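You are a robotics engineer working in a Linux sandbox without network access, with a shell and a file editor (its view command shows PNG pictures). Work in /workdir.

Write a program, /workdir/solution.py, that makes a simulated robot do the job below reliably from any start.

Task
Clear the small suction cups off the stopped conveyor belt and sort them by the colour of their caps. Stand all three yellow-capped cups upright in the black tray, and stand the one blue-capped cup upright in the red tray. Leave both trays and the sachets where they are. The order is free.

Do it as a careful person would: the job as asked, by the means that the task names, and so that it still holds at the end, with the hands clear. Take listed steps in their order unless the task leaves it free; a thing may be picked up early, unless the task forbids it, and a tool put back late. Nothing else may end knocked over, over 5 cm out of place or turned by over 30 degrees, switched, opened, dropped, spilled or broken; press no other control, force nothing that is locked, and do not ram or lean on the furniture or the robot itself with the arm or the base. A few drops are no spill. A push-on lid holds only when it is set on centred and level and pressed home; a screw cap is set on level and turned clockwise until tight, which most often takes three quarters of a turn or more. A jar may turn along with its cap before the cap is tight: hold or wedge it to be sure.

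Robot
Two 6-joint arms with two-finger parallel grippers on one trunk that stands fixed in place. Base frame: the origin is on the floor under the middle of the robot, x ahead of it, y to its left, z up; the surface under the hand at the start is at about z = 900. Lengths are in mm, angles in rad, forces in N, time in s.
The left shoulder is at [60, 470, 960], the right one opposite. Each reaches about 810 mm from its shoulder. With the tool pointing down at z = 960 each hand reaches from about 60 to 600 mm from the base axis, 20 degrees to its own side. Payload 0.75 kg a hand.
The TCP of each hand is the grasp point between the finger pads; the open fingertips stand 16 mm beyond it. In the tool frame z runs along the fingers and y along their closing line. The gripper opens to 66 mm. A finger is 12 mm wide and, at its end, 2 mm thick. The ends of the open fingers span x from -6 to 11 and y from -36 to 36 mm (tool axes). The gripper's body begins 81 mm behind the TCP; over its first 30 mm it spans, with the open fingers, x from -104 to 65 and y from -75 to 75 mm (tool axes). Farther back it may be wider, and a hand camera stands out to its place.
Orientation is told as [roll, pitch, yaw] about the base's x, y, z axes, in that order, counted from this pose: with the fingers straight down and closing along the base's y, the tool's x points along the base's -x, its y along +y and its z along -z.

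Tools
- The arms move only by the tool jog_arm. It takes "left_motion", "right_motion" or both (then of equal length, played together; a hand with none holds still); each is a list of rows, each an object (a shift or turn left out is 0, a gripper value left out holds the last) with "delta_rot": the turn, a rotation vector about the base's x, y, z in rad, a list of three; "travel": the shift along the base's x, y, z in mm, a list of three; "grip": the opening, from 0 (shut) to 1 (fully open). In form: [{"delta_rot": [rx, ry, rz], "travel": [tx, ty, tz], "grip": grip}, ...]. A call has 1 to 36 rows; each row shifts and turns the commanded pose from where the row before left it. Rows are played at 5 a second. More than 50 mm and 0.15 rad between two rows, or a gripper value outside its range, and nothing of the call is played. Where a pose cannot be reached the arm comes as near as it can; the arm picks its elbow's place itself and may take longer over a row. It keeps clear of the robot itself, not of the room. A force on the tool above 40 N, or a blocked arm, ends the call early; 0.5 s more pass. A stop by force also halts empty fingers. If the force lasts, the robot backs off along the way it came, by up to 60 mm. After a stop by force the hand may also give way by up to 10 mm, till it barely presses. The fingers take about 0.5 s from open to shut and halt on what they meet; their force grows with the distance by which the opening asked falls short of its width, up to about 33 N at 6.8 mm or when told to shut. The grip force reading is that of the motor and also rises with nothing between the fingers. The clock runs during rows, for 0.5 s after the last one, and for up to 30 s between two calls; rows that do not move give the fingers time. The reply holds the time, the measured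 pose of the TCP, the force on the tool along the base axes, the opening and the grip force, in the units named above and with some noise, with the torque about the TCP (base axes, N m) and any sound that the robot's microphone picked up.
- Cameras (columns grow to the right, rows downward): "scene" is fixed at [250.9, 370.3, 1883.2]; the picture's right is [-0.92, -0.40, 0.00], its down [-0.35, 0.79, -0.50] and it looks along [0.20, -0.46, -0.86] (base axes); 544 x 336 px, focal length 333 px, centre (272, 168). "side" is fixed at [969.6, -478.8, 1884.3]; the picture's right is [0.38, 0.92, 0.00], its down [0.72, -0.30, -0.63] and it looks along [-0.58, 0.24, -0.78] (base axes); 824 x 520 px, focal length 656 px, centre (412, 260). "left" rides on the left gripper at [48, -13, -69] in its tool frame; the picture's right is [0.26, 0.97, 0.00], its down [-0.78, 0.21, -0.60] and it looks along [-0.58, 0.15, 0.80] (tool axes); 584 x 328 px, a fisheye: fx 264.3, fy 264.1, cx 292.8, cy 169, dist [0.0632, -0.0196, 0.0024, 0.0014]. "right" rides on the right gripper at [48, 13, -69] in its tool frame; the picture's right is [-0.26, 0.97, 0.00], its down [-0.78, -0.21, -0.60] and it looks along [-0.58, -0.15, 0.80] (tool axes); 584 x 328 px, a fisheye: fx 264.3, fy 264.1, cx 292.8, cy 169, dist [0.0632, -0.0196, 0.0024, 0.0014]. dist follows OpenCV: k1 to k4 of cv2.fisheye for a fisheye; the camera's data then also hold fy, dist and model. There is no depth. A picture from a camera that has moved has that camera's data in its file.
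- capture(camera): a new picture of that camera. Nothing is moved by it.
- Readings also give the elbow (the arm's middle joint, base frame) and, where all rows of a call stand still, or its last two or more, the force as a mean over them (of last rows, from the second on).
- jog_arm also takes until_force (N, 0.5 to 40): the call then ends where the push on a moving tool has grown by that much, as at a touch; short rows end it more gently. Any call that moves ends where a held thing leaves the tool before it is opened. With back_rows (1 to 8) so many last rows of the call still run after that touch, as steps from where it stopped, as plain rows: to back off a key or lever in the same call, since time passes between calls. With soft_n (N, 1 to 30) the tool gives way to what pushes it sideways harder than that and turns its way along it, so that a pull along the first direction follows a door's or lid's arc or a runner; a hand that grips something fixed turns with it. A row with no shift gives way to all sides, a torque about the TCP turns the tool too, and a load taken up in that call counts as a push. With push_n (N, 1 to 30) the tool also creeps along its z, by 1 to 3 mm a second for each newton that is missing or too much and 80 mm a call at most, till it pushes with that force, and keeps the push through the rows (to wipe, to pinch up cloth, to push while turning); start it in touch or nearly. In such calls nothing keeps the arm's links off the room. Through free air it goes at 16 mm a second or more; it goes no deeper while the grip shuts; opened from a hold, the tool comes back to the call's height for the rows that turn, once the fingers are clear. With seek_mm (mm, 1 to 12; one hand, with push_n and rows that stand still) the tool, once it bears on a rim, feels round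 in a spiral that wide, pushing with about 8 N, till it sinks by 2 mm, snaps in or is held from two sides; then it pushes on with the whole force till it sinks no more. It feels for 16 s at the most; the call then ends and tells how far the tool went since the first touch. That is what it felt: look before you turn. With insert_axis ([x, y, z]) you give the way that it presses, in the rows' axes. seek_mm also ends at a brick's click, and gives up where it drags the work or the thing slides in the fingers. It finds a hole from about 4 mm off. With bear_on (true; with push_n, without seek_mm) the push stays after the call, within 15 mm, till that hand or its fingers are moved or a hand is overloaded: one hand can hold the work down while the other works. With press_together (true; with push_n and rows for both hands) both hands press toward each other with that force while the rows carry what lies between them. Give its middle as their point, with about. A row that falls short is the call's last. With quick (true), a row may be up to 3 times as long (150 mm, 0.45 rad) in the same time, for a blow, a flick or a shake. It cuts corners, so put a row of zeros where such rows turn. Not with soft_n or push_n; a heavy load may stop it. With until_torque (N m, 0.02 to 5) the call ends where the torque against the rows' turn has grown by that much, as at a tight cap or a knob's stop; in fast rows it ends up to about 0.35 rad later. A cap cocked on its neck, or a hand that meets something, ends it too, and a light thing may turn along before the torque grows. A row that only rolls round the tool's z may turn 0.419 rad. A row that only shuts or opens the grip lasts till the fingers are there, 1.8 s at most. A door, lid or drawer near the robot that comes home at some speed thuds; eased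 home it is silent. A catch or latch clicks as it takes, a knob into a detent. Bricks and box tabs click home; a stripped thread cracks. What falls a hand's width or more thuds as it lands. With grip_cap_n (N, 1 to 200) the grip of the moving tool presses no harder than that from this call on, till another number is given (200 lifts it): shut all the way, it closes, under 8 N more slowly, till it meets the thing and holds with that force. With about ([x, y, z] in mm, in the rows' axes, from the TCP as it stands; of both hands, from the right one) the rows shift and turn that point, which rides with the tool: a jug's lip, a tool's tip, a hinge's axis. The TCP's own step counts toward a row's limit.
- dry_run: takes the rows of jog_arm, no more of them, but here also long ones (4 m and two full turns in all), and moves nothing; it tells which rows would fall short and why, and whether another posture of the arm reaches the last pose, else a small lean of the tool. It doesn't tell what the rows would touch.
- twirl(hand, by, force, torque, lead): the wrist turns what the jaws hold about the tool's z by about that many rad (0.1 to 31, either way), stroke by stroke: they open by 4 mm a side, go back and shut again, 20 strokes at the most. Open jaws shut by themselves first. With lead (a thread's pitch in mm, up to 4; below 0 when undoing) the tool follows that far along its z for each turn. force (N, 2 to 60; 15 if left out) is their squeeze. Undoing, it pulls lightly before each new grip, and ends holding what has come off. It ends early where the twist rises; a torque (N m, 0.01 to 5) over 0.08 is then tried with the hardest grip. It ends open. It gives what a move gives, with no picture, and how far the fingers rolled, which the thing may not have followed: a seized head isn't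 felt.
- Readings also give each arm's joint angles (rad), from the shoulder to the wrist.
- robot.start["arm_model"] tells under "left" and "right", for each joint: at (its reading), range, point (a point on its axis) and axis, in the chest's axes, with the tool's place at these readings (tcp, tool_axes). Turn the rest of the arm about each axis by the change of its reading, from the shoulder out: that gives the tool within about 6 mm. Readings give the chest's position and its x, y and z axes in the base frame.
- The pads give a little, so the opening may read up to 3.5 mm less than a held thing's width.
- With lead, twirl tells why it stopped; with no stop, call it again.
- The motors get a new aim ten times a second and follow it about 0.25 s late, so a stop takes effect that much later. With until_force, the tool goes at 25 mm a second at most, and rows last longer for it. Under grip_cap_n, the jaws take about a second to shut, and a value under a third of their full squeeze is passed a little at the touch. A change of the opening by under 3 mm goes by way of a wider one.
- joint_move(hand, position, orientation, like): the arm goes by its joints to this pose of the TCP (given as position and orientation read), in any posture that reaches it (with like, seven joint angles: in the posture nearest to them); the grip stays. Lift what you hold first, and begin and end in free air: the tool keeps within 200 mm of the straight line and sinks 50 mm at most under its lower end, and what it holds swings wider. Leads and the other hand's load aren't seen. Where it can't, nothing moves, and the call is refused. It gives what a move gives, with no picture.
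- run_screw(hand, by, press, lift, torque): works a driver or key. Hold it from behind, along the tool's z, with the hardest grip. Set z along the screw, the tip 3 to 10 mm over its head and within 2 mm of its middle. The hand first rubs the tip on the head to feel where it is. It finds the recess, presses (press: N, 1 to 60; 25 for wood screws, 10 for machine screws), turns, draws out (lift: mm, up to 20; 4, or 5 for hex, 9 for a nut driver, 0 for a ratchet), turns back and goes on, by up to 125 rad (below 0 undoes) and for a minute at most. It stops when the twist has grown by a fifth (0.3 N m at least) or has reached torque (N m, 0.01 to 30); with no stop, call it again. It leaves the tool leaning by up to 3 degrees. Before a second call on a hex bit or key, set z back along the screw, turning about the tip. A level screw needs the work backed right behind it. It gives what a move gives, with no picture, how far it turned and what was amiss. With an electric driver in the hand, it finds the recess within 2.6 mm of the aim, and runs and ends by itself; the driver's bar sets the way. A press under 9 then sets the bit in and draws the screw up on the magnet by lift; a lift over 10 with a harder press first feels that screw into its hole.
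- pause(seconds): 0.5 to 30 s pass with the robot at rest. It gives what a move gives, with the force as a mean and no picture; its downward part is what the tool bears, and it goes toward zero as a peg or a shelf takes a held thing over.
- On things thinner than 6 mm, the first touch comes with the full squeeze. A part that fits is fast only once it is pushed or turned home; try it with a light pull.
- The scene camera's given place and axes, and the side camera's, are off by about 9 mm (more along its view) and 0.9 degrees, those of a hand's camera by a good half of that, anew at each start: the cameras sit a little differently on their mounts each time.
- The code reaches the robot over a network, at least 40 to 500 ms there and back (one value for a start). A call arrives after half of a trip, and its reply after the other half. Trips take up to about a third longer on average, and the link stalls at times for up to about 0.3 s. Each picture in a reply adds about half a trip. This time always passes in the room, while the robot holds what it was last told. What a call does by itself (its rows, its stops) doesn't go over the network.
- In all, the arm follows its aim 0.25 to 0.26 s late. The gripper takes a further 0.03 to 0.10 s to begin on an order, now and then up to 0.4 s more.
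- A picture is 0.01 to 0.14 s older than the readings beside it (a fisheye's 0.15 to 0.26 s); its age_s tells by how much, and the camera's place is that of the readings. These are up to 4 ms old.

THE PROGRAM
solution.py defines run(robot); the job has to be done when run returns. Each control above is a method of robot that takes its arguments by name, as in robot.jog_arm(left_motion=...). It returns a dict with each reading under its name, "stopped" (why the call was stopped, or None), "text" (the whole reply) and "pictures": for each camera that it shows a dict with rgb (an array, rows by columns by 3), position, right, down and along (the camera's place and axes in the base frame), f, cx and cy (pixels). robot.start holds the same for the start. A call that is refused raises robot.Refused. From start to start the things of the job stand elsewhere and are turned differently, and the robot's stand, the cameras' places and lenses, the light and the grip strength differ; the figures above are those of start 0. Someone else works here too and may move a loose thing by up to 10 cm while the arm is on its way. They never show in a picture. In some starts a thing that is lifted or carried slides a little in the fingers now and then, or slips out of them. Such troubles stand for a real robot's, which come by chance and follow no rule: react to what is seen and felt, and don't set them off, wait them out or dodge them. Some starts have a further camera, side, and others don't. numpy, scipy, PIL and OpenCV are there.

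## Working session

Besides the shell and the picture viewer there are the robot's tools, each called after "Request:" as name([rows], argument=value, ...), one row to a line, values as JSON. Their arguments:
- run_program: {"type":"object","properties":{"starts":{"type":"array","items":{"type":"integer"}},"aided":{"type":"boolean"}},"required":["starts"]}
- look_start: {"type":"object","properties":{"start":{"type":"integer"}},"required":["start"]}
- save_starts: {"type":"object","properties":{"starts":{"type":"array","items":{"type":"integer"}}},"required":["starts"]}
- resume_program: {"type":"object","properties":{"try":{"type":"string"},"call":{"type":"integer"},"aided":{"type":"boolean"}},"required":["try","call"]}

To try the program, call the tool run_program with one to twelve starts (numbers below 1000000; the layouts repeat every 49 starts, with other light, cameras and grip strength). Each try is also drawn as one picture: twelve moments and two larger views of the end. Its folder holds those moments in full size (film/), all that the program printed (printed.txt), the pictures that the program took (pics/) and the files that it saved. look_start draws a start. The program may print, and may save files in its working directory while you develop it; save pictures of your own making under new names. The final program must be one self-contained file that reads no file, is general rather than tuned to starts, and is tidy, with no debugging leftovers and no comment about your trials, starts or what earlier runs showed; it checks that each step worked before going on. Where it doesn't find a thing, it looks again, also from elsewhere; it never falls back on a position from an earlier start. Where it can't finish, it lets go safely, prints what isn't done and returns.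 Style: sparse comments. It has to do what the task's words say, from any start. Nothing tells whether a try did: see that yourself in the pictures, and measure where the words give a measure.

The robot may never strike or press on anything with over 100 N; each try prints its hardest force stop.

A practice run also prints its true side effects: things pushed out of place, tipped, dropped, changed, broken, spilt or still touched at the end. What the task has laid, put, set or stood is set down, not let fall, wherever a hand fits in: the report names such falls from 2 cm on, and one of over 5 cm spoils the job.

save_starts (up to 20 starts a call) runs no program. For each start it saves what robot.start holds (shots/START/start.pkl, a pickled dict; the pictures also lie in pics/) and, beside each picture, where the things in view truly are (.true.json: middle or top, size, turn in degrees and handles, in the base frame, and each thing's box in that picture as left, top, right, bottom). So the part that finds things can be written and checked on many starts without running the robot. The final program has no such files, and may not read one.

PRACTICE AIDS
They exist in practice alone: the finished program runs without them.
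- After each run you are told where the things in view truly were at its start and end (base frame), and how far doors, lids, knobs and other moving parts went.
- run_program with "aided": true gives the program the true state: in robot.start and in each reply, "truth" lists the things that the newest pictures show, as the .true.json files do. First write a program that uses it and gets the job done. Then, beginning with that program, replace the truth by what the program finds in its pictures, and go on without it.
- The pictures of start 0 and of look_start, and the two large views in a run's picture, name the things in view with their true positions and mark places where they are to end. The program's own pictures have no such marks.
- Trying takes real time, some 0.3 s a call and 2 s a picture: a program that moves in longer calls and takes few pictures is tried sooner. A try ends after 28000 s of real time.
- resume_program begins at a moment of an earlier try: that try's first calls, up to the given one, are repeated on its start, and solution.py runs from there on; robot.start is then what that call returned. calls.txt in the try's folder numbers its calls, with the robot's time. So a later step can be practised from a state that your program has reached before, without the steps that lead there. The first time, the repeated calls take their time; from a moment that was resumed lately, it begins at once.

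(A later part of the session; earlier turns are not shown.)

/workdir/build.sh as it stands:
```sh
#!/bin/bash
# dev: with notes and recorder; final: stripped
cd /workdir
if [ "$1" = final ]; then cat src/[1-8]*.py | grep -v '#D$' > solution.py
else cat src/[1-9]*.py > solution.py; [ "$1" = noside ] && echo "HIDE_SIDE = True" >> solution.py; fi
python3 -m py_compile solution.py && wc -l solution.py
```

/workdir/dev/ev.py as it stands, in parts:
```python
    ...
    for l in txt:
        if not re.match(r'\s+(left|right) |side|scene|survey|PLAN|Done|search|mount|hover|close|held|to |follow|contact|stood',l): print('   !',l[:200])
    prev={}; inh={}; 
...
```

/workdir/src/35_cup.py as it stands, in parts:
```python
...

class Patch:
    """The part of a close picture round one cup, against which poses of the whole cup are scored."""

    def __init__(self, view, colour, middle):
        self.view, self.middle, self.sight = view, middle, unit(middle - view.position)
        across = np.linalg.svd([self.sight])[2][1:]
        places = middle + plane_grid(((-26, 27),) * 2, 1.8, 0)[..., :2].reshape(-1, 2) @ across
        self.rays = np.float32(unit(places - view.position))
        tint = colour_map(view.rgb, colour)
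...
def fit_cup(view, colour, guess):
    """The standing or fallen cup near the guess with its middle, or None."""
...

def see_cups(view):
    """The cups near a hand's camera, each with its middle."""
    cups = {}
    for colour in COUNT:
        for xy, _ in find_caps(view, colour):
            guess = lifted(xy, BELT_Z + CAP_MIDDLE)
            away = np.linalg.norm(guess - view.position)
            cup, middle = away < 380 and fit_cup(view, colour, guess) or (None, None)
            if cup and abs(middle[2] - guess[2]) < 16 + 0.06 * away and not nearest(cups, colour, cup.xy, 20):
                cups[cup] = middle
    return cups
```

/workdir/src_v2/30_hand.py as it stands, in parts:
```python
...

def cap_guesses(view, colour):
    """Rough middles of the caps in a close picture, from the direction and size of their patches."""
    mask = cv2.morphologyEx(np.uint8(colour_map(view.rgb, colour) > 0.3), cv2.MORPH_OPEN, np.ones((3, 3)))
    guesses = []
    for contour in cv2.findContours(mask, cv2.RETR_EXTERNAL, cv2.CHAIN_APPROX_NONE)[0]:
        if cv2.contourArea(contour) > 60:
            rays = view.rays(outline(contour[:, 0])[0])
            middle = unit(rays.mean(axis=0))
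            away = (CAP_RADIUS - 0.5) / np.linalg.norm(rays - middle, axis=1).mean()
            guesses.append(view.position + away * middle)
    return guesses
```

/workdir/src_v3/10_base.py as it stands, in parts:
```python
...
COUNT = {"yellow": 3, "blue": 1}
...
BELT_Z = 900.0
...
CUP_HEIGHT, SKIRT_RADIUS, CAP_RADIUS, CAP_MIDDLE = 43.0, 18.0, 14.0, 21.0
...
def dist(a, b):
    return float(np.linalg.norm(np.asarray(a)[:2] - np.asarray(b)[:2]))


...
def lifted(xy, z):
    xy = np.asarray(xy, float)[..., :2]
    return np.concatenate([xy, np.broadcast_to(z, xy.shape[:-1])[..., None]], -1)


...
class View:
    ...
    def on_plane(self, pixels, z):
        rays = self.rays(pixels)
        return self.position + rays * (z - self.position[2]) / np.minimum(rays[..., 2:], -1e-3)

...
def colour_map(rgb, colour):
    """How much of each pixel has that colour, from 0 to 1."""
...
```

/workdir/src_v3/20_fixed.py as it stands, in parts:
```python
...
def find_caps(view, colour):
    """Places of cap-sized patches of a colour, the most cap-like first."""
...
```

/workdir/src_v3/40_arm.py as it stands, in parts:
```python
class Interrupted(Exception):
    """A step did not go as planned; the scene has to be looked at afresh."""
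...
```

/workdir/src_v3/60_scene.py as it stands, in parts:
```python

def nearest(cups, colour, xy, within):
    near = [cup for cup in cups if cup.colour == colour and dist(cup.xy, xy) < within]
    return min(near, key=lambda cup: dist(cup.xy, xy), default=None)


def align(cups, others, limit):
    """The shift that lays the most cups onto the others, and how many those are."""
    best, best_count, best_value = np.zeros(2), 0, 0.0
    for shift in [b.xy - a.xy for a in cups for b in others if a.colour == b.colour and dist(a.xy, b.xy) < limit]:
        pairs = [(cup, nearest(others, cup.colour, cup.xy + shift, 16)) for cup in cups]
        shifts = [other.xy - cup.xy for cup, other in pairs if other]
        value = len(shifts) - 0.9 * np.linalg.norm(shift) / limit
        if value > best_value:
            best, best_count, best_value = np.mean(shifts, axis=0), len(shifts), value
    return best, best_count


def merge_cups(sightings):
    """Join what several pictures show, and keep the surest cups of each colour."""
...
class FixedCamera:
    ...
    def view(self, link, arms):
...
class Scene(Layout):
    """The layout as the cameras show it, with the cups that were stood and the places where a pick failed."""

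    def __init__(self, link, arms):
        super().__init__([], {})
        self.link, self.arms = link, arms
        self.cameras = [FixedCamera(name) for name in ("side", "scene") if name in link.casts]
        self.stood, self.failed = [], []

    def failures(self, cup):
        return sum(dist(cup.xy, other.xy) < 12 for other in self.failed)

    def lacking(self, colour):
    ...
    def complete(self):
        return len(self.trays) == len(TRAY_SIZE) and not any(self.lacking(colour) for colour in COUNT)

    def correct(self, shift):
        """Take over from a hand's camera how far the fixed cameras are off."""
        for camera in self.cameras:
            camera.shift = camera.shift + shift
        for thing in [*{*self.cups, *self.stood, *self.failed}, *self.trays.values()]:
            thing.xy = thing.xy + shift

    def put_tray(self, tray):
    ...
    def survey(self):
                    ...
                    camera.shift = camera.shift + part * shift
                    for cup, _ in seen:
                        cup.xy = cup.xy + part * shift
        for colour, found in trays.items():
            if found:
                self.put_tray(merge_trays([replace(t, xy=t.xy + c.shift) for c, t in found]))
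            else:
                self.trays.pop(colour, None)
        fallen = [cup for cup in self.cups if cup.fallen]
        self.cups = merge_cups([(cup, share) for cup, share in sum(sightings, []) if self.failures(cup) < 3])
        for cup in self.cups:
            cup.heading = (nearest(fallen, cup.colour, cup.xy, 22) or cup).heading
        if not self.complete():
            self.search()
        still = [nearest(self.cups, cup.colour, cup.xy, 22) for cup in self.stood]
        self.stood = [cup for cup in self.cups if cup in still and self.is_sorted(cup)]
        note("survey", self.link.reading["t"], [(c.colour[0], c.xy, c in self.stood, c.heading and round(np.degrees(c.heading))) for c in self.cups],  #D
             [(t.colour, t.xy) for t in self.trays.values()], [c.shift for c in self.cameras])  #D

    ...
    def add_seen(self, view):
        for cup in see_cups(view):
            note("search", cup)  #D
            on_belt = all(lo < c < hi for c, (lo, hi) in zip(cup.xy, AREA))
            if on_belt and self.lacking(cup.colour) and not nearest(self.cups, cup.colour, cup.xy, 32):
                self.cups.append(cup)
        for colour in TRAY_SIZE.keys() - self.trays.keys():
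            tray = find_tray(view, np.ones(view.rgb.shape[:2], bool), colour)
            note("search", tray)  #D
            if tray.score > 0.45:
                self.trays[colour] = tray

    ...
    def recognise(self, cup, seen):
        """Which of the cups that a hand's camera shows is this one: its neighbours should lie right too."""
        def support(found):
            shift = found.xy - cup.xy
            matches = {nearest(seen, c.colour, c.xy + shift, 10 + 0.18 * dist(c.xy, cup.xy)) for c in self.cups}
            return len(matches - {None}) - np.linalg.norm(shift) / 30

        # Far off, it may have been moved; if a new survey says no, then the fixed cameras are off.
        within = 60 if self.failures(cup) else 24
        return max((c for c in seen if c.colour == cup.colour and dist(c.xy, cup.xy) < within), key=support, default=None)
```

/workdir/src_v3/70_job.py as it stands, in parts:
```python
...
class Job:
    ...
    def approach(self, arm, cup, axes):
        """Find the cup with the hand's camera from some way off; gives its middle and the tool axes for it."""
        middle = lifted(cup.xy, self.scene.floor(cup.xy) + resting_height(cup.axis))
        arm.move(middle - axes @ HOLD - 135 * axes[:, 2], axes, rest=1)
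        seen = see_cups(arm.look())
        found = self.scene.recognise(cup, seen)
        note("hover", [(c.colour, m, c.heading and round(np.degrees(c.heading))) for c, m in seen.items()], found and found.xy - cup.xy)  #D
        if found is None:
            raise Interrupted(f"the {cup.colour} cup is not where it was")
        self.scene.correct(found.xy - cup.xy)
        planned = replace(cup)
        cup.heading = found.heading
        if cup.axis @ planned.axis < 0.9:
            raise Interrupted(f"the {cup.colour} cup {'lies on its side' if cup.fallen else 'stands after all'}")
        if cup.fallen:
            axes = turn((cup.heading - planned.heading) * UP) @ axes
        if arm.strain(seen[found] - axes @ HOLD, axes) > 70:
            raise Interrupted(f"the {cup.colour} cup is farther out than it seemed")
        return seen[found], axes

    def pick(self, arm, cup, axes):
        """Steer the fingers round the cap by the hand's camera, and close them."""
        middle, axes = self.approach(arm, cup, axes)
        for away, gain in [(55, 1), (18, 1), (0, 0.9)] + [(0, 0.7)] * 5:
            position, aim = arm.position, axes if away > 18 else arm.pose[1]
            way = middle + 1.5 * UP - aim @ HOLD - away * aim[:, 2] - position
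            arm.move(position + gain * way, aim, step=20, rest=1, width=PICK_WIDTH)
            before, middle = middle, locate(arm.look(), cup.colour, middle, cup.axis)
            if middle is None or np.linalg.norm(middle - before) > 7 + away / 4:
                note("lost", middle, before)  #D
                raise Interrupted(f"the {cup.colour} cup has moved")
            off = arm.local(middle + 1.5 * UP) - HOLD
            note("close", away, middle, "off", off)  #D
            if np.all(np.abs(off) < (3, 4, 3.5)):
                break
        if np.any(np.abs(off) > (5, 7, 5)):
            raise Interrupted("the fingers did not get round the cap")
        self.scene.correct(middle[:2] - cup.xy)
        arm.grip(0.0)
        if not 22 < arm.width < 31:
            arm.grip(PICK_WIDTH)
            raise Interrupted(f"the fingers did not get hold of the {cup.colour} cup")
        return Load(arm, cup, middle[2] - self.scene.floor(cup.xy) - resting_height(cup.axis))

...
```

View /workdir/pics/h8.png

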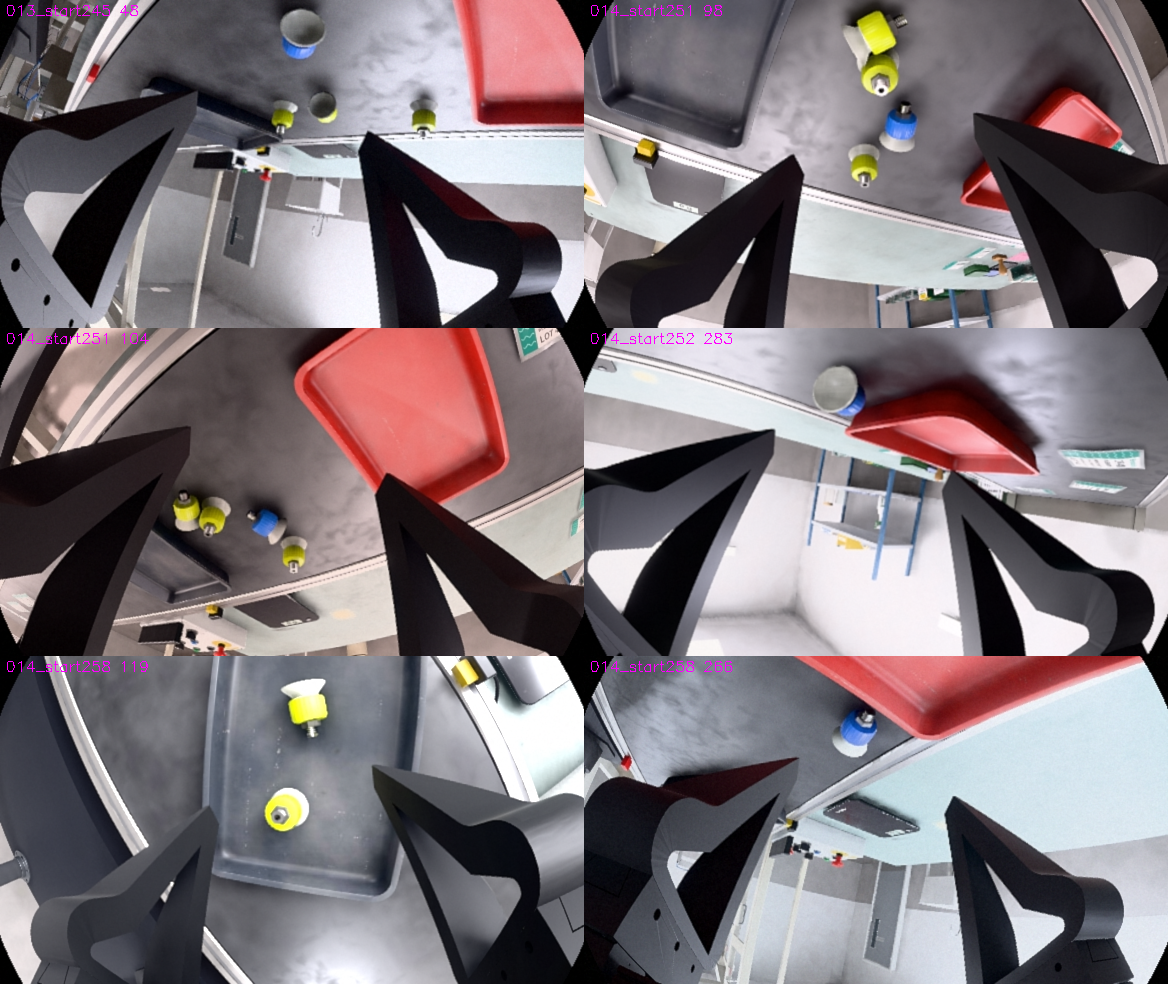

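```bash
cd /workdir && python3 - <<'E'
p='/workdir/src/35_cup.py'; s=open(p).read()
old=s[s.index('def see_cups('):]
new='''def cap_guesses(view, colour):
    """Rough middles of caps in a close picture: whole caps, which may touch, then any other patch of that colour."""
    guesses = [lifted(xy, BELT_Z + CAP_MIDDLE) for xy, _ in find_caps(view, colour)]
    mask = cv2.morphologyEx(np.uint8(colour_map(view.rgb, colour) > 0.3), cv2.MORPH_OPEN, np.ones((3, 3)))
    _, _, stats, centres = cv2.connectedComponentsWithStats(mask)
    patches = view.on_plane(centres[1:][stats[1:, cv2.CC_STAT_AREA] > 60], BELT_Z + CAP_MIDDLE)
    return guesses + [patch for patch in patches if all(dist(patch, guess) > 8 for guess in guesses)]


def see_cups(view):
    """The cups near a hand's camera, each with its middle."""
    cups = {}
    for colour in COUNT:
        for guess in cap_guesses(view, colour):
            away = np.linalg.norm(guess - view.position)
            cup, middle = away < 380 and fit_cup(view, colour, guess) or (None, None)
            if cup and abs(middle[2] - guess[2]) < 16 + 0.06 * away and not nearest(cups, colour, cup.xy, 20):
                cups[cup] = middle
    return cups
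'''
s=s.replace(old,new)
# nearest belongs with Cup
q='/workdir/src/60_scene.py'; t=open(q).read()
near=t[t.index('def nearest('):t.index('def align(')]
t=t.replace(near,'')
s=s.replace('class Patch:',near+'class Patch:')
open(p,'w').write(s)

t=t.replace('''    """The layout as the cameras show it, with the cups that were stood and the places where a pick failed."""
''','''    """The layout as the cameras show it, and what has been learnt about single cups."""
''')
t=t.replace('''        self.stood, self.failed = [], []

    def failures(self, cup):
        return sum(dist(cup.xy, other.xy) < 12 for other in self.failed)
''','''        self.stood = []  # set down and seen upright
        self.failed = []  # one entry for each transfer that was broken off
        self.missed = []  # one entry for each time that a hand's camera did not find it
        self.searched = []  # seen by a hand's camera only

    def failures(self, cup):
        return times_in(self.failed, cup)
''')
t=t.replace('''    def correct(self, shift):
        """Take over from a hand's camera how far the fixed cameras are off."""
        for camera in self.cameras:
            camera.shift = camera.shift + shift
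        for thing in [*{*self.cups, *self.stood, *self.failed}, *self.trays.values()]:
            thing.xy = thing.xy + shift
''','''    def correct(self, cup, xy):
        """Take over from a hand's camera where a cup is, and with that how far the fixed cameras are off."""
        shift = xy - cup.xy
        if cup in self.searched:
            cup.xy = xy
            return
        for camera in self.cameras:
            camera.shift = camera.shift + shift
        for thing in [*{*self.cups, *self.stood, *self.failed, *self.missed}, *self.trays.values()]:
            thing.xy = thing.xy + shift
''')
t=t.replace('''        fallen = [cup for cup in self.cups if cup.fallen]
        self.cups = merge_cups([(cup, share) for cup, share in sum(sightings, []) if self.failures(cup) < 3])
        for cup in self.cups:
            cup.heading = (nearest(fallen, cup.colour, cup.xy, 22) or cup).heading
        if not self.complete():
''','''        fallen = [cup for cup in self.cups if cup.fallen]
        self.cups = merge_cups([(cup, share) for cup, share in sum(sightings, []) if times_in(self.missed, cup) < 3])
        for before in fallen:
            (nearest(self.cups, before.colour, before.xy, 22) or before).heading = before.heading
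        if not self.complete():
''')
t=t.replace('''                self.cups.append(cup)
        for colour in TRAY''','''                self.cups.append(cup)
                self.searched.append(cup)
        for colour in TRAY''')
t=t.replace("within = 60 if self.failures(cup) else 24","within = 60 if times_in(self.missed, cup) else 24")
t=t.replace('''def align(''','''def times_in(records, cup):
    return sum(other.colour == cup.colour and dist(other.xy, cup.xy) < 20 for other in records)


def align(''')
open(q,'w').write(t)

p='/workdir/src/70_job.py'; s=open(p).read()
s=s.replace('''        if found is None:
            raise Interrupted(f"the {cup.colour} cup is not where it was")
        self.scene.correct(found.xy - cup.xy)
''','''        if found is None:
            self.scene.missed.append(cup)
            raise Interrupted(f"the {cup.colour} cup is not where it was")
        self.scene.correct(cup, found.xy)
''')
s=s.replace("self.scene.correct(middle[:2] - cup.xy)","self.scene.correct(cup, middle[:2])")
open(p,'w').write(s)
E
./build.sh dev
```

```text
1279 solution.py
```

```bash
cd /workdir && ./build.sh noside && tail -2 solution.py && sed -i "s/contact|stood'/contact|stood|fit |locate [0-9]'/" dev/ev.py
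```

```text
1280 solution.py
HIDE_SIDE = False
HIDE_SIDE = True
```

Request:
run_program(starts=[299,302,303,305,316,323,328,341,300,301,304,306], aided=true)

```text
start 299: the program ran to its end; ended at 225 s after 187 calls; force stops 0; side effects: none; picture: runs/015_start299/film.png
truly, at the start (base frame, mm): yellow-capped suction cup middle [575.0, -122.0, 921.0], turned 81.0 degrees; black parts tray top [555.0, -272.0, 904.0], turned 94.0 degrees; yellow-capped suction cup middle [537.0, -36.0, 921.0], turned 55.0 degrees; yellow-capped suction cup middle [672.0, 94.0, 921.0], turned -99.0 degrees; blue-capped suction cup middle [542.0, 92.0, 921.0], turned -113.0 degrees; red hold tray top [550.0, 210.0, 904.0], turned 90.0 degrees; black parts tray middle [555.0, -272.0, 914.0], turned 94.0 degrees; red hold tray middle [550.0, 210.0, 914.0], turned 90.0 degrees; weed killer sachet middle [470.0, 320.0, 903.0], turned -172.0 degrees
truly, at the end (base frame, mm): yellow-capped suction cup middle [500.0, -289.0, 925.0], turned 38.0 degrees; black parts tray top [555.0, -272.0, 904.0], turned 94.0 degrees; yellow-capped suction cup middle [603.0, -275.0, 925.0], turned 31.0 degrees; yellow-capped suction cup middle [541.0, -250.0, 925.0], turned -96.0 degrees; blue-capped suction cup middle [552.0, 219.0, 925.0], turned -102.0 degrees; red hold tray top [550.0, 210.0, 904.0], turned 90.0 degrees; weed killer sachet middle [470.0, 320.0, 903.0], turned -172.0 degrees; black parts tray middle [555.0, -272.0, 914.0], turned 94.0 degrees; weed killer sachet middle [485.0, 520.0, 903.0], turned 166.0 degrees; red hold tray middle [550.0, 210.0, 914.0], turned 90.0 degrees
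truly, parts that move: belt direction switch turns from 0 (shut) to 60 (open) degrees: 0 at the start, 0 to 0 on the way, 0 at the end; belt speed switch turns from 0 (shut) to 60 (open) degrees: 0 at the start, 0 to 0 on the way, 0 at the end; check scale tare button slides from 0 (shut) to 2 (open) mm: -0 at the start, -0 to -0 on the way, -0 at the end
Looking again: the yellow cup has moved.
Done: 3 of 3 yellow-capped cups seen standing in the black tray.
Done: 1 of 1 blue-capped cups seen standing in the red tray.

start 302: the program ran to its end; ended at 263 s after 204 calls; force stops 0; side effects: none; picture: runs/015_start302/film.png
truly, at the start (base frame, mm): yellow-capped suction cup middle [610.0, -99.0, 921.0], turned -141.0 degrees; black parts tray top [587.0, -250.0, 904.0], turned -82.0 degrees; yellow-capped suction cup middle [545.0, -38.0, 921.0], turned -81.0 degrees; yellow-capped suction cup middle [647.0, -15.0, 921.0], turned 58.0 degrees; blue-capped suction cup middle [580.0, 40.0, 921.0], turned 43.0 degrees; red hold tray top [590.0, 162.0, 904.0], turned -94.0 degrees; black parts tray middle [587.0, -250.0, 914.0], turned -82.0 degrees; weed killer sachet middle [470.0, 320.0, 903.0], turned -172.0 degrees; red hold tray middle [590.0, 162.0, 914.0], turned -94.0 degrees
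truly, at the end (base frame, mm): yellow-capped suction cup middle [537.0, -255.0, 925.0], turned -120.0 degrees; black parts tray top [587.0, -250.0, 904.0], turned -81.0 degrees; yellow-capped suction cup middle [640.0, -245.0, 925.0], turned -98.0 degrees; yellow-capped suction cup middle [584.0, -228.0, 925.0], turned 45.0 degrees; blue-capped suction cup middle [590.0, 158.0, 925.0], turned 31.0 degrees; red hold tray top [590.0, 162.0, 904.0], turned -94.0 degrees; weed killer sachet middle [470.0, 320.0, 903.0], turned -172.0 degrees; weed killer sachet middle [485.0, 520.0, 903.0], turned 166.0 degrees; black parts tray middle [587.0, -250.0, 914.0], turned -81.0 degrees
truly, parts that move: belt direction switch turns from 0 (shut) to 60 (open) degrees: 0 at the start, 0 to 0 on the way, 0 at the end; check scale tare button slides from 0 (shut) to 2 (open) mm: -0 at the start, -0 to -0 on the way, -0 at the end
Done: 3 of 3 yellow-capped cups seen standing in the black tray.
Done: 1 of 1 blue-capped cups seen standing in the red tray.

start 303: the program ran to its end; ended at 219 s after 168 calls; force stops 0; side effects: none; picture: runs/015_start303/film.png
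truly, at the start (base frame, mm): yellow-capped suction cup middle [575.0, -120.0, 921.0], turned 39.0 degrees; black parts tray top [500.0, -250.0, 904.0], turned 90.0 degrees; yellow-capped suction cup middle [531.0, -47.0, 921.0], turned 90.0 degrees; yellow-capped suction cup middle [641.0, 5.0, 921.0], turned -82.0 degrees; blue-capped suction cup middle [472.0, 80.0, 921.0], turned -36.0 degrees; red hold tray top [500.0, 210.0, 904.0], turned 90.0 degrees; black parts tray middle [500.0, -250.0, 914.0], turned 90.0 degrees; red hold tray middle [500.0, 210.0, 914.0], turned 90.0 degrees; weed killer sachet middle [420.0, 320.0, 903.0], turned -172.0 degrees
truly, at the end (base frame, mm): yellow-capped suction cup middle [435.0, -246.0, 925.0], turned -30.0 degrees; black parts tray top [500.0, -250.0, 904.0], turned 90.0 degrees; yellow-capped suction cup middle [543.0, -247.0, 925.0], turned 71.0 degrees; yellow-capped suction cup middle [491.0, -247.0, 925.0], turned -143.0 degrees; blue-capped suction cup middle [492.0, 215.0, 925.0], turned -22.0 degrees; red hold tray top [500.0, 210.0, 904.0], turned 90.0 degrees; weed killer sachet middle [420.0, 320.0, 903.0], turned -172.0 degrees; black parts tray middle [500.0, -250.0, 914.0], turned 90.0 degrees; weed killer sachet middle [435.0, 520.0, 903.0], turned 166.0 degrees; red hold tray middle [500.0, 210.0, 914.0], turned 90.0 degrees
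truly, parts that move: belt direction switch turns from 0 (shut) to 60 (open) degrees: 0 at the start, 0 to 0 on the way, 0 at the end; belt speed switch turns from 0 (shut) to 60 (open) degrees: 0 at the start, 0 to 0 on the way, 0 at the end; check scale tare button slides from 0 (shut) to 2 (open) mm: -0 at the start, -0 to -0 on the way, -0 at the end
Done: 3 of 3 yellow-capped cups seen standing in the black tray.
Done: 1 of 1 blue-capped cups seen standing in the red tray.

start 305: the program ran to its end; ended at 292 s after 202 calls; force stops 0; side effects: none; picture: runs/015_start305/film.png
truly, at the start (base frame, mm): yellow-capped suction cup middle [608.0, -17.0, 921.0], turned 115.0 degrees; black parts tray top [491.0, -209.0, 904.0], turned 5.0 degrees; yellow-capped suction cup middle [467.0, 8.0, 921.0], turned 9.0 degrees; yellow-capped suction cup middle [643.0, 114.0, 921.0], turned 82.0 degrees; blue-capped suction cup middle [528.0, 53.0, 921.0], turned 160.0 degrees; red hold tray top [575.0, 255.0, 904.0], turned -173.0 degrees; black parts tray middle [491.0, -209.0, 914.0], turned 5.0 degrees; weed killer sachet middle [420.0, 370.0, 903.0], turned -172.0 degrees; red hold tray middle [575.0, 255.0, 914.0], turned -173.0 degrees
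truly, at the end (base frame, mm): yellow-capped suction cup middle [493.0, -204.0, 925.0], turned 74.0 degrees; black parts tray top [491.0, -209.0, 904.0], turned 5.0 degrees; yellow-capped suction cup middle [488.0, -148.0, 925.0], turned -2.0 degrees; yellow-capped suction cup middle [493.0, -255.0, 925.0], turned 116.0 degrees; blue-capped suction cup middle [579.0, 263.0, 925.0], turned -172.0 degrees; red hold tray top [575.0, 255.0, 904.0], turned -173.0 degrees; weed killer sachet middle [420.0, 370.0, 903.0], turned -172.0 degrees; black parts tray middle [491.0, -209.0, 914.0], turned 5.0 degrees; weed killer sachet middle [435.0, 570.0, 903.0], turned 166.0 degrees; red hold tray middle [575.0, 255.0, 914.0], turned -173.0 degrees
truly, parts that move: check scale tare button slides from 0 (shut) to 2 (open) mm: -0 at the start, -0 to -0 on the way, -0 at the end; belt direction switch turns from 0 (shut) to 60 (open) degrees: 0 at the start, 0 to 0 on the way, 0 at the end
Done: 3 of 3 yellow-capped cups seen standing in the black tray.
Done: 1 of 1 blue-capped cups seen standing in the red tray.

start 316: the program ran to its end; ended at 222 s after 191 calls; force stops 0; side effects: none; picture: runs/015_start316/film.png
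truly, at the start (base frame, mm): yellow-capped suction cup middle [579.0, -84.0, 921.0], turned 60.0 degrees; black parts tray top [570.0, -266.0, 904.0], turned -10.0 degrees; yellow-capped suction cup middle [525.0, 5.0, 921.0], turned 102.0 degrees; yellow-capped suction cup middle [636.0, 63.0, 921.0], turned -103.0 degrees; blue-capped suction cup middle [526.0, 68.0, 921.0], turned -83.0 degrees; red hold tray top [606.0, 218.0, 904.0], turned 4.0 degrees; weed killer sachet middle [420.0, 320.0, 903.0], turned -172.0 degrees; black parts tray middle [570.0, -266.0, 914.0], turned -10.0 degrees; red hold tray middle [606.0, 218.0, 914.0], turned 4.0 degrees
truly, at the end (base frame, mm): yellow-capped suction cup middle [574.0, -260.0, 925.0], turned 30.0 degrees; black parts tray top [570.0, -266.0, 904.0], turned -10.0 degrees; yellow-capped suction cup middle [581.0, -206.0, 925.0], turned 85.0 degrees; yellow-capped suction cup middle [559.0, -309.0, 925.0], turned -68.0 degrees; blue-capped suction cup middle [598.0, 223.0, 925.0], turned -113.0 degrees; red hold tray top [606.0, 218.0, 904.0], turned 4.0 degrees; weed killer sachet middle [420.0, 320.0, 903.0], turned -172.0 degrees; weed killer sachet middle [435.0, 520.0, 903.0], turned 166.0 degrees; black parts tray middle [570.0, -266.0, 914.0], turned -10.0 degrees
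truly, parts that move: belt direction switch turns from 0 (shut) to 60 (open) degrees: 0 at the start, 0 to 0 on the way, 0 at the end; check scale tare button slides from 0 (shut) to 2 (open) mm: -0 at the start, -0 to -0 on the way, -0 at the end; emergency stop slides from 0 (shut) to 8 (open) mm: 0 at the start, 0 to 0 on the way, 0 at the end
Looking again: the yellow cup is not where it was.
Looking again: the blue cup has moved.
Done: 3 of 3 yellow-capped cups seen standing in the black tray.
Done: 1 of 1 blue-capped cups seen standing in the red tray.

start 323: the program ran to its end; ended at 204 s after 188 calls; force stops 0; side effects: none; picture: runs/015_start323/film.png
truly, at the start (base frame, mm): yellow-capped suction cup middle [534.0, -110.0, 921.0], turned 80.0 degrees; black parts tray top [508.0, -267.0, 904.0], turned 178.0 degrees; yellow-capped suction cup middle [474.0, -2.0, 921.0], turned 138.0 degrees; yellow-capped suction cup middle [659.0, 45.0, 921.0], turned 6.0 degrees; blue-capped suction cup middle [510.0, 60.0, 921.0], turned 10.0 degrees; red hold tray top [588.0, 172.0, 905.0], turned 94.0 degrees; black parts tray middle [508.0, -267.0, 914.0], turned 178.0 degrees; weed killer sachet middle [420.0, 320.0, 903.0], turned -172.0 degrees; red hold tray middle [588.0, 172.0, 915.0], turned 94.0 degrees
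truly, at the end (base frame, mm): yellow-capped suction cup middle [514.0, -268.0, 925.0], turned 36.0 degrees; black parts tray top [508.0, -267.0, 904.0], turned 178.0 degrees; yellow-capped suction cup middle [514.0, -212.0, 925.0], turned 112.0 degrees; yellow-capped suction cup middle [506.0, -319.0, 925.0], turned -17.0 degrees; blue-capped suction cup middle [584.0, 176.0, 926.0], turned 65.0 degrees; red hold tray top [588.0, 172.0, 905.0], turned 94.0 degrees; weed killer sachet middle [420.0, 320.0, 903.0], turned -172.0 degrees; black parts tray middle [508.0, -267.0, 914.0], turned 178.0 degrees; weed killer sachet middle [435.0, 520.0, 903.0], turned 166.0 degrees
truly, parts that move: belt direction switch turns from 0 (shut) to 60 (open) degrees: 0 at the start, 0 to 0 on the way, 0 at the end; check scale tare button slides from 0 (shut) to 2 (open) mm: -0 at the start, -0 to -0 on the way, -0 at the end
Looking again: the left arm stopped in row 7 (left hand): the held thing left the tool; the commanded pose is now the measured one.
Done: 3 of 3 yellow-capped cups seen standing in the black tray.
Done: 1 of 1 blue-capped cups seen standing in the red tray.

start 328: the program ran to its end; ended at 199 s after 178 calls; force stops 0; side effects: none; picture: runs/015_start328/film.png
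truly, at the start (base frame, mm): yellow-capped suction cup middle [654.0, -61.0, 921.0], turned 176.0 degrees; black parts tray top [601.0, -226.0, 904.0], turned 169.0 degrees; yellow-capped suction cup middle [515.0, -25.0, 921.0], turned -149.0 degrees; yellow-capped suction cup middle [685.0, 84.0, 921.0], turned 79.0 degrees; blue-capped suction cup middle [527.0, 122.0, 921.0], turned -108.0 degrees; red hold tray top [550.0, 260.0, 904.0], turned 90.0 degrees; red hold tray middle [550.0, 260.0, 914.0], turned 90.0 degrees; weed killer sachet middle [470.0, 370.0, 903.0], turned -172.0 degrees; black parts tray middle [601.0, -226.0, 914.0], turned 169.0 degrees
truly, at the end (base frame, mm): yellow-capped suction cup middle [599.0, -272.0, 925.0], turned -154.0 degrees; black parts tray top [601.0, -226.0, 904.0], turned 169.0 degrees; yellow-capped suction cup middle [611.0, -173.0, 925.0], turned -148.0 degrees; yellow-capped suction cup middle [602.0, -226.0, 925.0], turned 57.0 degrees; blue-capped suction cup middle [542.0, 268.0, 925.0], turned -108.0 degrees; red hold tray top [550.0, 260.0, 904.0], turned 90.0 degrees; weed killer sachet middle [470.0, 370.0, 903.0], turned -172.0 degrees; red hold tray middle [550.0, 260.0, 914.0], turned 90.0 degrees; weed killer sachet middle [485.0, 570.0, 903.0], turned 166.0 degrees
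truly, parts that move: belt direction switch turns from 0 (shut) to 60 (open) degrees: 0 at the start, 0 to 0 on the way, 0 at the end; check scale tare button slides from 0 (shut) to 2 (open) mm: -0 at the start, -0 to -0 on the way, -0 at the end; emergency stop slides from 0 (shut) to 8 (open) mm: 0 at the start, 0 to 0 on the way, 0 at the end
Done: 3 of 3 yellow-capped cups seen standing in the black tray.
Done: 1 of 1 blue-capped cups seen standing in the red tray.

start 341: the program ran to its end; ended at 225 s after 182 calls; force stops 0; side effects: none; picture: runs/015_start341/film.png
truly, at the start (base frame, mm): yellow-capped suction cup middle [574.0, -74.0, 921.0], turned 25.0 degrees; black parts tray top [500.0, -200.0, 904.0], turned 90.0 degrees; yellow-capped suction cup middle [499.0, 39.0, 921.0], turned 14.0 degrees; yellow-capped suction cup middle [628.0, 138.0, 921.0], turned -2.0 degrees; blue-capped suction cup middle [544.0, 133.0, 921.0], turned 147.0 degrees; red hold tray top [500.0, 260.0, 904.0], turned 90.0 degrees; conveyor belt middle [505.0, -856.0, 871.0], slid to 0.0 (shut 0.0, open 4.0); red hold tray middle [500.0, 260.0, 914.0], turned 90.0 degrees; weed killer sachet middle [420.0, 370.0, 903.0], turned -172.0 degrees; black parts tray middle [500.0, -200.0, 914.0], turned 90.0 degrees
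truly, at the end (base frame, mm): yellow-capped suction cup middle [512.0, -195.0, 925.0], turned -56.0 degrees; black parts tray top [500.0, -200.0, 904.0], turned 90.0 degrees; yellow-capped suction cup middle [555.0, -195.0, 925.0], turned -4.0 degrees; yellow-capped suction cup middle [454.0, -197.0, 925.0], turned -55.0 degrees; blue-capped suction cup middle [500.0, 260.0, 925.0], turned 171.0 degrees; red hold tray top [500.0, 260.0, 904.0], turned 90.0 degrees; weed killer sachet middle [420.0, 370.0, 903.0], turned -172.0 degrees; red hold tray middle [500.0, 260.0, 914.0], turned 90.0 degrees; black parts tray middle [500.0, -200.0, 914.0], turned 90.0 degrees; weed killer sachet middle [435.0, 570.0, 903.0], turned 166.0 degrees
truly, parts that move: conveyor belt slides from 0 (shut) to 4 (open) mm: 0 at the start, 0 to 0 on the way, 0 at the end; belt direction switch turns from 0 (shut) to 60 (open) degrees: 0 at the start, 0 to 0 on the way, 0 at the end; belt speed switch turns from 0 (shut) to 60 (open) degrees: 0 at the start, 0 to 0 on the way, 0 at the end; check scale tare button slides from 0 (shut) to 2 (open) mm: -0 at the start, -0 to -0 on the way, -0 at the end
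Looking again: the yellow cup is not where it was.
Done: 3 of 3 yellow-capped cups seen standing in the black tray.
Done: 1 of 1 blue-capped cups seen standing in the red tray.

start 300: the program ran to its end; ended at 211 s after 175 calls; force stops 0; side effects: none; picture: runs/015_start300/film.png
truly, at the start (base frame, mm): yellow-capped suction cup middle [540.0, -74.0, 921.0], turned -170.0 degrees; black parts tray top [500.0, -200.0, 904.0], turned 90.0 degrees; yellow-capped suction cup middle [483.0, -32.0, 921.0], turned -170.0 degrees; yellow-capped suction cup middle [592.0, 14.0, 921.0], turned -171.0 degrees; blue-capped suction cup middle [494.0, 74.0, 921.0], turned -168.0 degrees; red hold tray top [482.0, 213.0, 904.0], turned 98.0 degrees; black parts tray middle [500.0, -200.0, 914.0], turned 90.0 degrees; red hold tray middle [482.0, 213.0, 914.0], turned 98.0 degrees; weed killer sachet middle [420.0, 370.0, 903.0], turned -172.0 degrees
truly, at the end (base frame, mm): yellow-capped suction cup middle [447.0, -198.0, 925.0], turned 110.0 degrees; black parts tray top [500.0, -200.0, 904.0], turned 90.0 degrees; yellow-capped suction cup middle [550.0, -206.0, 925.0], turned 171.0 degrees; yellow-capped suction cup middle [498.0, -204.0, 925.0], turned 121.0 degrees; blue-capped suction cup middle [484.0, 209.0, 925.0], turned -171.0 degrees; red hold tray top [482.0, 213.0, 904.0], turned 98.0 degrees; weed killer sachet middle [420.0, 370.0, 903.0], turned -172.0 degrees; red hold tray middle [482.0, 213.0, 914.0], turned 98.0 degrees; black parts tray middle [500.0, -200.0, 914.0], turned 90.0 degrees; weed killer sachet middle [435.0, 570.0, 903.0], turned 166.0 degrees
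truly, parts that move: belt direction switch turns from 0 (shut) to 60 (open) degrees: 0 at the start, 0 to 0 on the way, 0 at the end
Done: 3 of 3 yellow-capped cups seen standing in the black tray.
Done: 1 of 1 blue-capped cups seen standing in the red tray.

start 301: the program ran to its end; ended at 1512 s after 1142 calls; force stops 0; side effects: none; picture: runs/015_start301/film.png
truly, at the start (base frame, mm): yellow-capped suction cup middle [570.0, -24.0, 921.0], turned 2.0 degrees; black parts tray top [498.0, -228.0, 904.0], turned -10.0 degrees; yellow-capped suction cup middle [512.0, 15.0, 921.0], turned 174.0 degrees; yellow-capped suction cup middle [588.0, 88.0, 921.0], turned 3.0 degrees; blue-capped suction cup middle [481.0, 129.0, 921.0], turned -8.0 degrees; red hold tray top [572.0, 272.0, 904.0], turned 3.0 degrees; black parts tray middle [498.0, -228.0, 914.0], turned -10.0 degrees; weed killer sachet middle [420.0, 370.0, 903.0], turned -172.0 degrees; red hold tray middle [572.0, 272.0, 914.0], turned 3.0 degrees
truly, at the end (base frame, mm): yellow-capped suction cup middle [491.0, -274.0, 925.0], turned -14.0 degrees; black parts tray top [498.0, -228.0, 904.0], turned -11.0 degrees; yellow-capped suction cup middle [513.0, -191.0, 925.0], turned 158.0 degrees; yellow-capped suction cup middle [588.0, 88.0, 921.0], turned 3.0 degrees; blue-capped suction cup middle [572.0, 280.0, 925.0], turned -55.0 degrees; red hold tray top [575.0, 271.0, 904.0], turned 3.0 degrees; weed killer sachet middle [420.0, 370.0, 903.0], turned -172.0 degrees; black parts tray middle [498.0, -228.0, 914.0], turned -11.0 degrees; weed killer sachet middle [435.0, 570.0, 903.0], turned 166.0 degrees; red hold tray middle [575.0, 271.0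, 914.0], turned 3.0 degrees
truly, parts that move: belt direction switch turns from 0 (shut) to 60 (open) degrees: 0 at the start, 0 to 0 on the way, 0 at the end; belt speed switch turns from 0 (shut) to 60 (open) degrees: 0 at the start, 0 to 0 on the way, 0 at the end
Looking again: the blue cup is not where it was.
Not done: 2 of 3 yellow-capped cups seen standing in the black tray.
Not done: 0 of 1 blue-capped cups seen standing in the red tray.

start 304: the program ran to its end; ended at 271 s after 197 calls; force stops 0; side effects: none; picture: runs/015_start304/film.png
truly, at the start (base frame, mm): yellow-capped suction cup middle [570.0, -23.0, 921.0], turned -3.0 degrees; black parts tray top [500.0, -150.0, 904.0], turned 90.0 degrees; yellow-capped suction cup middle [514.0, 48.0, 921.0], turned -134.0 degrees; yellow-capped suction cup middle [622.0, 129.0, 921.0], turned -100.0 degrees; blue-capped suction cup middle [495.0, 165.0, 921.0], turned 19.0 degrees; red hold tray top [573.0, 382.0, 904.0], turned 178.0 degrees; conveyor belt middle [505.0, -806.0, 871.0], slid to 0.0 (shut 0.0, open 4.0); weed killer sachet middle [420.0, 420.0, 903.0], turned -172.0 degrees; red hold tray middle [573.0, 382.0, 914.0], turned 178.0 degrees; weed killer sachet middle [467.0, -1074.0, 903.0], turned -9.0 degrees; black parts tray middle [500.0, -150.0, 914.0], turned 90.0 degrees
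truly, at the end (base frame, mm): yellow-capped suction cup middle [446.0, -148.0, 925.0], turned -38.0 degrees; black parts tray top [500.0, -150.0, 904.0], turned 90.0 degrees; yellow-capped suction cup middle [557.0, -153.0, 925.0], turned -151.0 degrees; yellow-capped suction cup middle [503.0, -149.0, 925.0], turned -134.0 degrees; blue-capped suction cup middle [575.0, 389.0, 925.0], turned 45.0 degrees; red hold tray top [573.0, 382.0, 904.0], turned 178.0 degrees; weed killer sachet middle [420.0, 420.0, 903.0], turned -172.0 degrees; black parts tray middle [500.0, -150.0, 914.0], turned 90.0 degrees; red hold tray middle [573.0, 382.0, 914.0], turned 178.0 degrees; weed killer sachet middle [435.0, 620.0, 903.0], turned 166.0 degrees
truly, parts that move: conveyor belt slides from 0 (shut) to 4 (open) mm: 0 at the start, 0 to 0 on the way, 0 at the end; belt direction switch turns from 0 (shut) to 60 (open) degrees: 0 at the start, 0 to 0 on the way, 0 at the end; belt speed switch turns from 0 (shut) to 60 (open) degrees: 0 at the start, 0 to 0 on the way, 0 at the end; check scale tare button slides from 0 (shut) to 2 (open) mm: -0 at the start, -0 to -0 on the way, -0 at the end
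Done: 3 of 3 yellow-capped cups seen standing in the black tray.
Done: 1 of 1 blue-capped cups seen standing in the red tray.

start 306: the program ran to its end; ended at 201 s after 169 calls; force stops 0; side effects: none; picture: runs/015_start306/film.png
truly, at the start (base frame, mm): yellow-capped suction cup middle [554.0, -75.0, 921.0], turned -158.0 degrees; black parts tray top [483.0, -220.0, 904.0], turned -96.0 degrees; yellow-capped suction cup middle [527.0, 51.0, 921.0], turned -19.0 degrees; yellow-capped suction cup middle [656.0, 96.0, 921.0], turned -134.0 degrees; blue-capped suction cup middle [529.0, 114.0, 921.0], turned -33.0 degrees; red hold tray top [500.0, 260.0, 904.0], turned 90.0 degrees; black parts tray middle [483.0, -220.0, 914.0], turned -96.0 degrees; red hold tray middle [500.0, 260.0, 914.0], turned 90.0 degrees; weed killer sachet middle [420.0, 370.0, 903.0], turned -172.0 degrees
truly, at the end (base frame, mm): yellow-capped suction cup middle [481.0, -220.0, 925.0], turned 148.0 degrees; black parts tray top [483.0, -220.0, 904.0], turned -96.0 degrees; yellow-capped suction cup middle [535.0, -228.0, 925.0], turned -56.0 degrees; yellow-capped suction cup middle [428.0, -215.0, 925.0], turned 170.0 degrees; blue-capped suction cup middle [491.0, 261.0, 925.0], turned -52.0 degrees; red hold tray top [500.0, 260.0, 904.0], turned 90.0 degrees; weed killer sachet middle [420.0, 370.0, 903.0], turned -172.0 degrees; black parts tray middle [483.0, -220.0, 914.0], turned -96.0 degrees; red hold tray middle [500.0, 260.0, 914.0], turned 90.0 degrees; weed killer sachet middle [435.0, 570.0, 903.0], turned 166.0 degrees
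truly, parts that move: belt direction switch turns from 0 (shut) to 60 (open) degrees: 0 at the start, 0 to 0 on the way, 0 at the end
Done: 3 of 3 yellow-capped cups seen standing in the black tray.
Done: 1 of 1 blue-capped cups seen standing in the red tray.
```

```bash
cd /workdir && grep -vE '^\s+(left|right) |^mount|^fit|^locate|^close' runs/015_start301/notes.txt | cut -c1-250 | head -70
```

```text
scene black [ 490. -258.] 168.0 0.71
scene red [558. 264.] 2.0 0.79
survey 4.1 [('y', ([578.7,  72.3]), False, None), ('y', ([502.3,  -1.6]), False, None), ('y', ([561.5, -41.4]), False, None), ('b', ([471. , 117.4]), False, None)] [('black', ([ 490., -258.])), ('red', ([558., 264.]))] [([0., 0.])]
PLAN yellow [502.3  -1.6] right 20 lean 30.0 twist 0.0 None False
hover [('yellow', ([594.9,  88.8, 908.4]), None), ('yellow', ([512.8,  10.4, 916. ]), None), ('yellow', ([573.2, -27.7, 914.9]), None)] [10.5 12. ]
held [ 1.6 -0.1  2.1] 26.8
to [ 510.5 -189.1] 19.705604897606804
follow scene black [ 4. 20.] 0.69 0.65
follow scene red [0. 0.] 0.79 0.79
held [ 1.4 -0.3  2.4] 26.8
contact 0.3 [3.5 5.  3.3 0.6 0.3 0.2] [4.6, 3.6, 16.6]
held [ 1.4 -0.5  2.4] 26.8
stood (Cup(colour='yellow', xy=([ 512.9, -191.6]), heading=None), ([ 512.9, -191.6,  921.8])) [ 0.  -2.   0.4]
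scene black [ 499.3 -240. ] 168.0 0.7
scene red [567.3 280. ] 2.0 0.79
survey 51.7 [('y', ([588. ,  88.3]), False, None), ('y', ([570.8, -25.3]), False, None), ('y', ([ 512. , -197.5]), True, None), ('b', ([480.1, 133.4]), False, None)] [('black', ([ 499.3, -240. ])), ('red', ([567.3, 280. ]))] [([ 9.3, 16. ])]
PLAN blue [480.1 133.4] left 18 lean 10.0 twist -63.0 None False
hover [('yellow', ([572.9, -17. , 912.6]), None), ('yellow', ([588.5,  96.5, 916.9]), None), ('blue', ([480.8, 135.4, 919.8]), None)] [0.7 1.9]
held [ 0.5 -0.3  2. ] 26.8
to [568.8 279. ] 18.89813170079773
follow scene black [0. 0.] 0.71 0.7
follow scene red [4. 0.] 0.63 0.63
held [ 0.  -0.1  2.4] 26.8
contact -0.4 [3.9 4.3 4.5 3.  0.6 0.7 0.2] [13.5, -5.3, 18.1]
held [-1.2  0.3  4.7] 26.8
stood (Cup(colour='blue', xy=([573.8, 279.4]), heading=None), ([573.8, 279.4, 918.5])) [ 1.9  0.7 -4. ]
scene black [ 496.8 -239. ] 170.0 0.71
scene red [568.8 279. ] 2.0 0.77
search Cup(colour='yellow', xy=([577.4, -17.2]), heading=None)
search Cup(colour='yellow', xy=([593.4,  96.9]), heading=None)
search Cup(colour='blue', xy=([596.5, 301.2]), heading=None)
survey 105.4 [('y', ([589.3,  87.3]), False, None), ('y', ([572.3, -26.3]), False, None), ('y', ([ 513.5, -198.5]), True, None), ('b', ([596.5, 301.2]), False, None)] [('black', ([ 496.8, -239. ])), ('red', ([568.8, 279. ]))] [([10.8, 15. ])]
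PLAN yellow [572.3 -26.3] right 17 lean 35.0 twist 0.0 None False
hover [('yellow', ([590. ,  87. , 910.9]), None), ('yellow', ([570.4, -27.6, 915.9]), None)] [-1.9 -1.2]
held [ 1.4 -0.2  2.2] 26.8
to [ 487.7 -271.5] 15.907820206826365
follow scene black [6. 8.] 0.71 0.71
follow scene red [0. 0.] 0.77 0.77
held [ 1.6 -0.3  2.1] 26.8
contact 0.9 [4.4 3.7 3.9 1.6 0.2 0.1] [-1.1, -0.1, 14.9]
held [ 1.5 -0.3  2.1] 26.8
stood (Cup(colour='yellow', xy=([ 490.6, -273.3]), heading=None), ([ 490.6, -273.3,  921.6])) [-0.2 -1.8 -0.3]
scene black [ 498. -238.] 168.0 0.71
scene red [566. 282.] 2.0 0.77
search Cup(colour='yellow', xy=([593.1,  97. ]), heading=None)
search Cup(colour='blue', xy=([596.8, 302.3]), heading=None)
survey 155.1 [('y', ([586.6,  90.3]), False, None), ('y', ([ 487.6, -282.1]), True, None), ('y', ([ 510.8, -196. ]), True, None), ('b', ([596.8, 302.3]), False, None)] [('black', ([ 498., -238.])), ('red', ([566., 282.]))] [([ 8., 18.])]
PLAN blue [596.8 302.3] left 13 lean 20.0 twist 17.0 None False
hover [('yellow', ([589.4,  93. , 918.4]), None), ('blue', ([578.5, 279.5, 907.8]), None)] None
Looking again: the blue cup is not where it was.
scene black [ 498. -238.] 168.0 0.71
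scene red [566. 282.] 2.0 0.77
search Cup(colour='yellow', xy=([594. ,  97.3]), heading=None)
search Cup(colour='blue', xy=([593.6, 300.9]), heading=None)
survey 170.0 [('y', ([586.5,  90.4]), False, None), ('y', ([ 487.7, -282.1]), True, None), ('y', ([ 510.8, -196. ]), True, None), ('b', ([593.6, 300.9]), False, None)] [('black', ([ 498., -238.])), ('red', ([566., 282.]))] [([ 8., 18.])]
PLAN blue [593.6 300.9] left 15 lean 20.0 twist 17.0 None False
hover [('yellow', ([589.5,  93. , 918.6]), None), ('blue', ([578.8, 279.7, 907.6]), None)] [-14.8 -21.2]
held [ 3.  -0.3 -4.7] 26.8
to [566. 282.] 19.596263401595465
follow scene black [0. 0.] 0.71 0.71
follow scene red [6. 0.] 0.63 0.63
held [ 3.  -0.3 -4.6] 26.8
contact 1.1 [2.6 3.8 3.6 4.6 3.9 4.2 2.  0.6 0.1] [9.3, -2.7, 16.8]
held [ 1.2  0.4 -1.7] 26.8
stood (Cup(colour='blue', xy=([571.6, 281.8]), heading=None), ([571.6, 281.8, 918. ])) [ 1.9  1.  -3.7]
scene black [ 498. -238.] 168.0 0.7
scene red [566. 282.] 2.0 0.77
search Cup(colour='yellow', xy=([594.7,  96.9]), heading=None)
search Cup(colour='blue', xy=([596.7, 306. ]), heading=None)
survey 222.0 [('y', ([586.5,  90.3]), False, None), ('y', ([ 487.7, -282.1]), True, None), ('y', ([ 510.8, -196. ]), True, None), ('b', ([596.7, 306. ]), False, None)] [('black', ([ 498., -238.])), ('red', ([566., 282.]))] [([ 8., 18.])]
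```

```bash
cd /workdir/dev && python3 -W ignore ev.py 015 | cut -c1-200
```

```text
== 015_start299 188 calls; plans ['yr20', 'yr18', 'bl17', 'yr4', 'yl-2', 'yr15']
   ! locate by patch 0.07
   ! lost None [ 576.8 -116.3  925.5]
   ! Looking again: the yellow cup has moved.
   slide call 18 t 26.3 yellow [3. 3. 7.] tilt 1 z 1009.0
   moved call 42 t 55.1 yellow [ 575. -122.  921.] -> [ 641. -130.  921.] tilt 0 hand right 98 w 49.7
   moved call 44 t 56.5 yellow [ 641. -130.  921.] -> [ 667. -132.  921.] tilt 0 hand right 118 w 49.7
   slide call 106 t 131.7 yellow [-4. -3.  1.] tilt 2 z 928.0
   slide call 171 t 208.2 yellow [ 2.  5. -1.] tilt 3 z 959.0
== 015_start300 176 calls; plans ['yr21', 'bl19', 'yr10', 'yl11', 'yr14']
== 015_start301 1143 calls; plans ['yr20', 'bl18', 'yr17', 'bl13', 'bl15', 'bl13', 'bl15', 'bl15', 'bl13', 'bl16', 'bl15', 'bl17', 'bl15', 'bl15', 'bl17', 'bl14', 'bl15', 'bl16', 'bl14', 'bl14', 'bl16
   ! Looking again: the blue cup is not where it was.
   ! Not done: 2 of 3 yellow-capped cups seen standing in the black tray.
   ! Not done: 0 of 1 blue-capped cups seen standing in the red tray.
== 015_start302 205 calls; plans ['yr20', 'yr12', 'br10', 'bl17', 'yr3', 'yr13']
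   slide call 50 t 69.6 yellow [-5.  1. -3.] tilt 5 z 1027.0
== 015_start303 169 calls; plans ['yr21', 'bl19', 'yr5', 'yl3', 'yr17']
== 015_start304 198 calls; plans ['bl21', 'yr18', 'yl16', 'yr19', 'yl5', 'yr18']
   slide call 180 t 250.5 yellow [6. 1. 3.] tilt 2 z 1014.0
== 015_start305 203 calls; plans ['yr20', 'bl20', 'yl13', 'yr19', 'yl0', 'yr17']
== 015_start306 170 calls; plans ['bl19', 'yr18', 'yr17', 'yl15', 'yr18']
== 015_start316 192 calls; plans ['yr20', 'yr20', 'bl12', 'bl16', 'yr12', 'yl-1', 'yr17']
   ! Looking again: the yellow cup is not where it was.
   ! locate by patch 0.2
   ! lost None [520.6  82.2 927.9]
   ! Looking again: the blue cup has moved.
   moved call 47 t 64.3 blue-c [526.  68. 921.] -> [506. 118. 921.] tilt 0 hand left 71 w 50.0
   moved call 49 t 65.8 blue-c [506. 118. 921.] -> [501. 131. 921.] tilt 0 hand left 46 w 50.0
== 015_start323 189 calls; plans ['yr20', 'yr9', 'bl8', 'bl6', 'yl-3', 'yr17']
   ! Looking again: the left arm stopped in row 7 (left hand): the held thing left the tool; the commanded pose is now the measured one.
   moved call 81 t 90.3 blue-c [509.  60. 921.] -> [494.  71. 921.] tilt 0 hand left 66 w 0.0
   STOP call 81 stopped in row 7 (left hand): the held thing left the tool; the commanded pose is now the measured one
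   slide call 99 t 112.3 blue-c [ 1. -3. -4.] tilt 5 z 1036.0
   slide call 133 t 150.0 yellow [0. 3. 7.] tilt 2 z 1011.0
== 015_start328 179 calls; plans ['yr19', 'bl18', 'yl13', 'yr19', 'yr-3']
== 015_start341 183 calls; plans ['yr19', 'yr19', 'bl16', 'yl15', 'yr19', 'yr1']
   ! Looking again: the yellow cup is not where it was.
   slide call 121 t 157.3 yellow [-3. -1. -4.] tilt 6 z 1029.0
   slide call 158 t 200.9 yellow [-7. -2. -9.] tilt 8 z 1032.0
   heldtilt call 158 8
```

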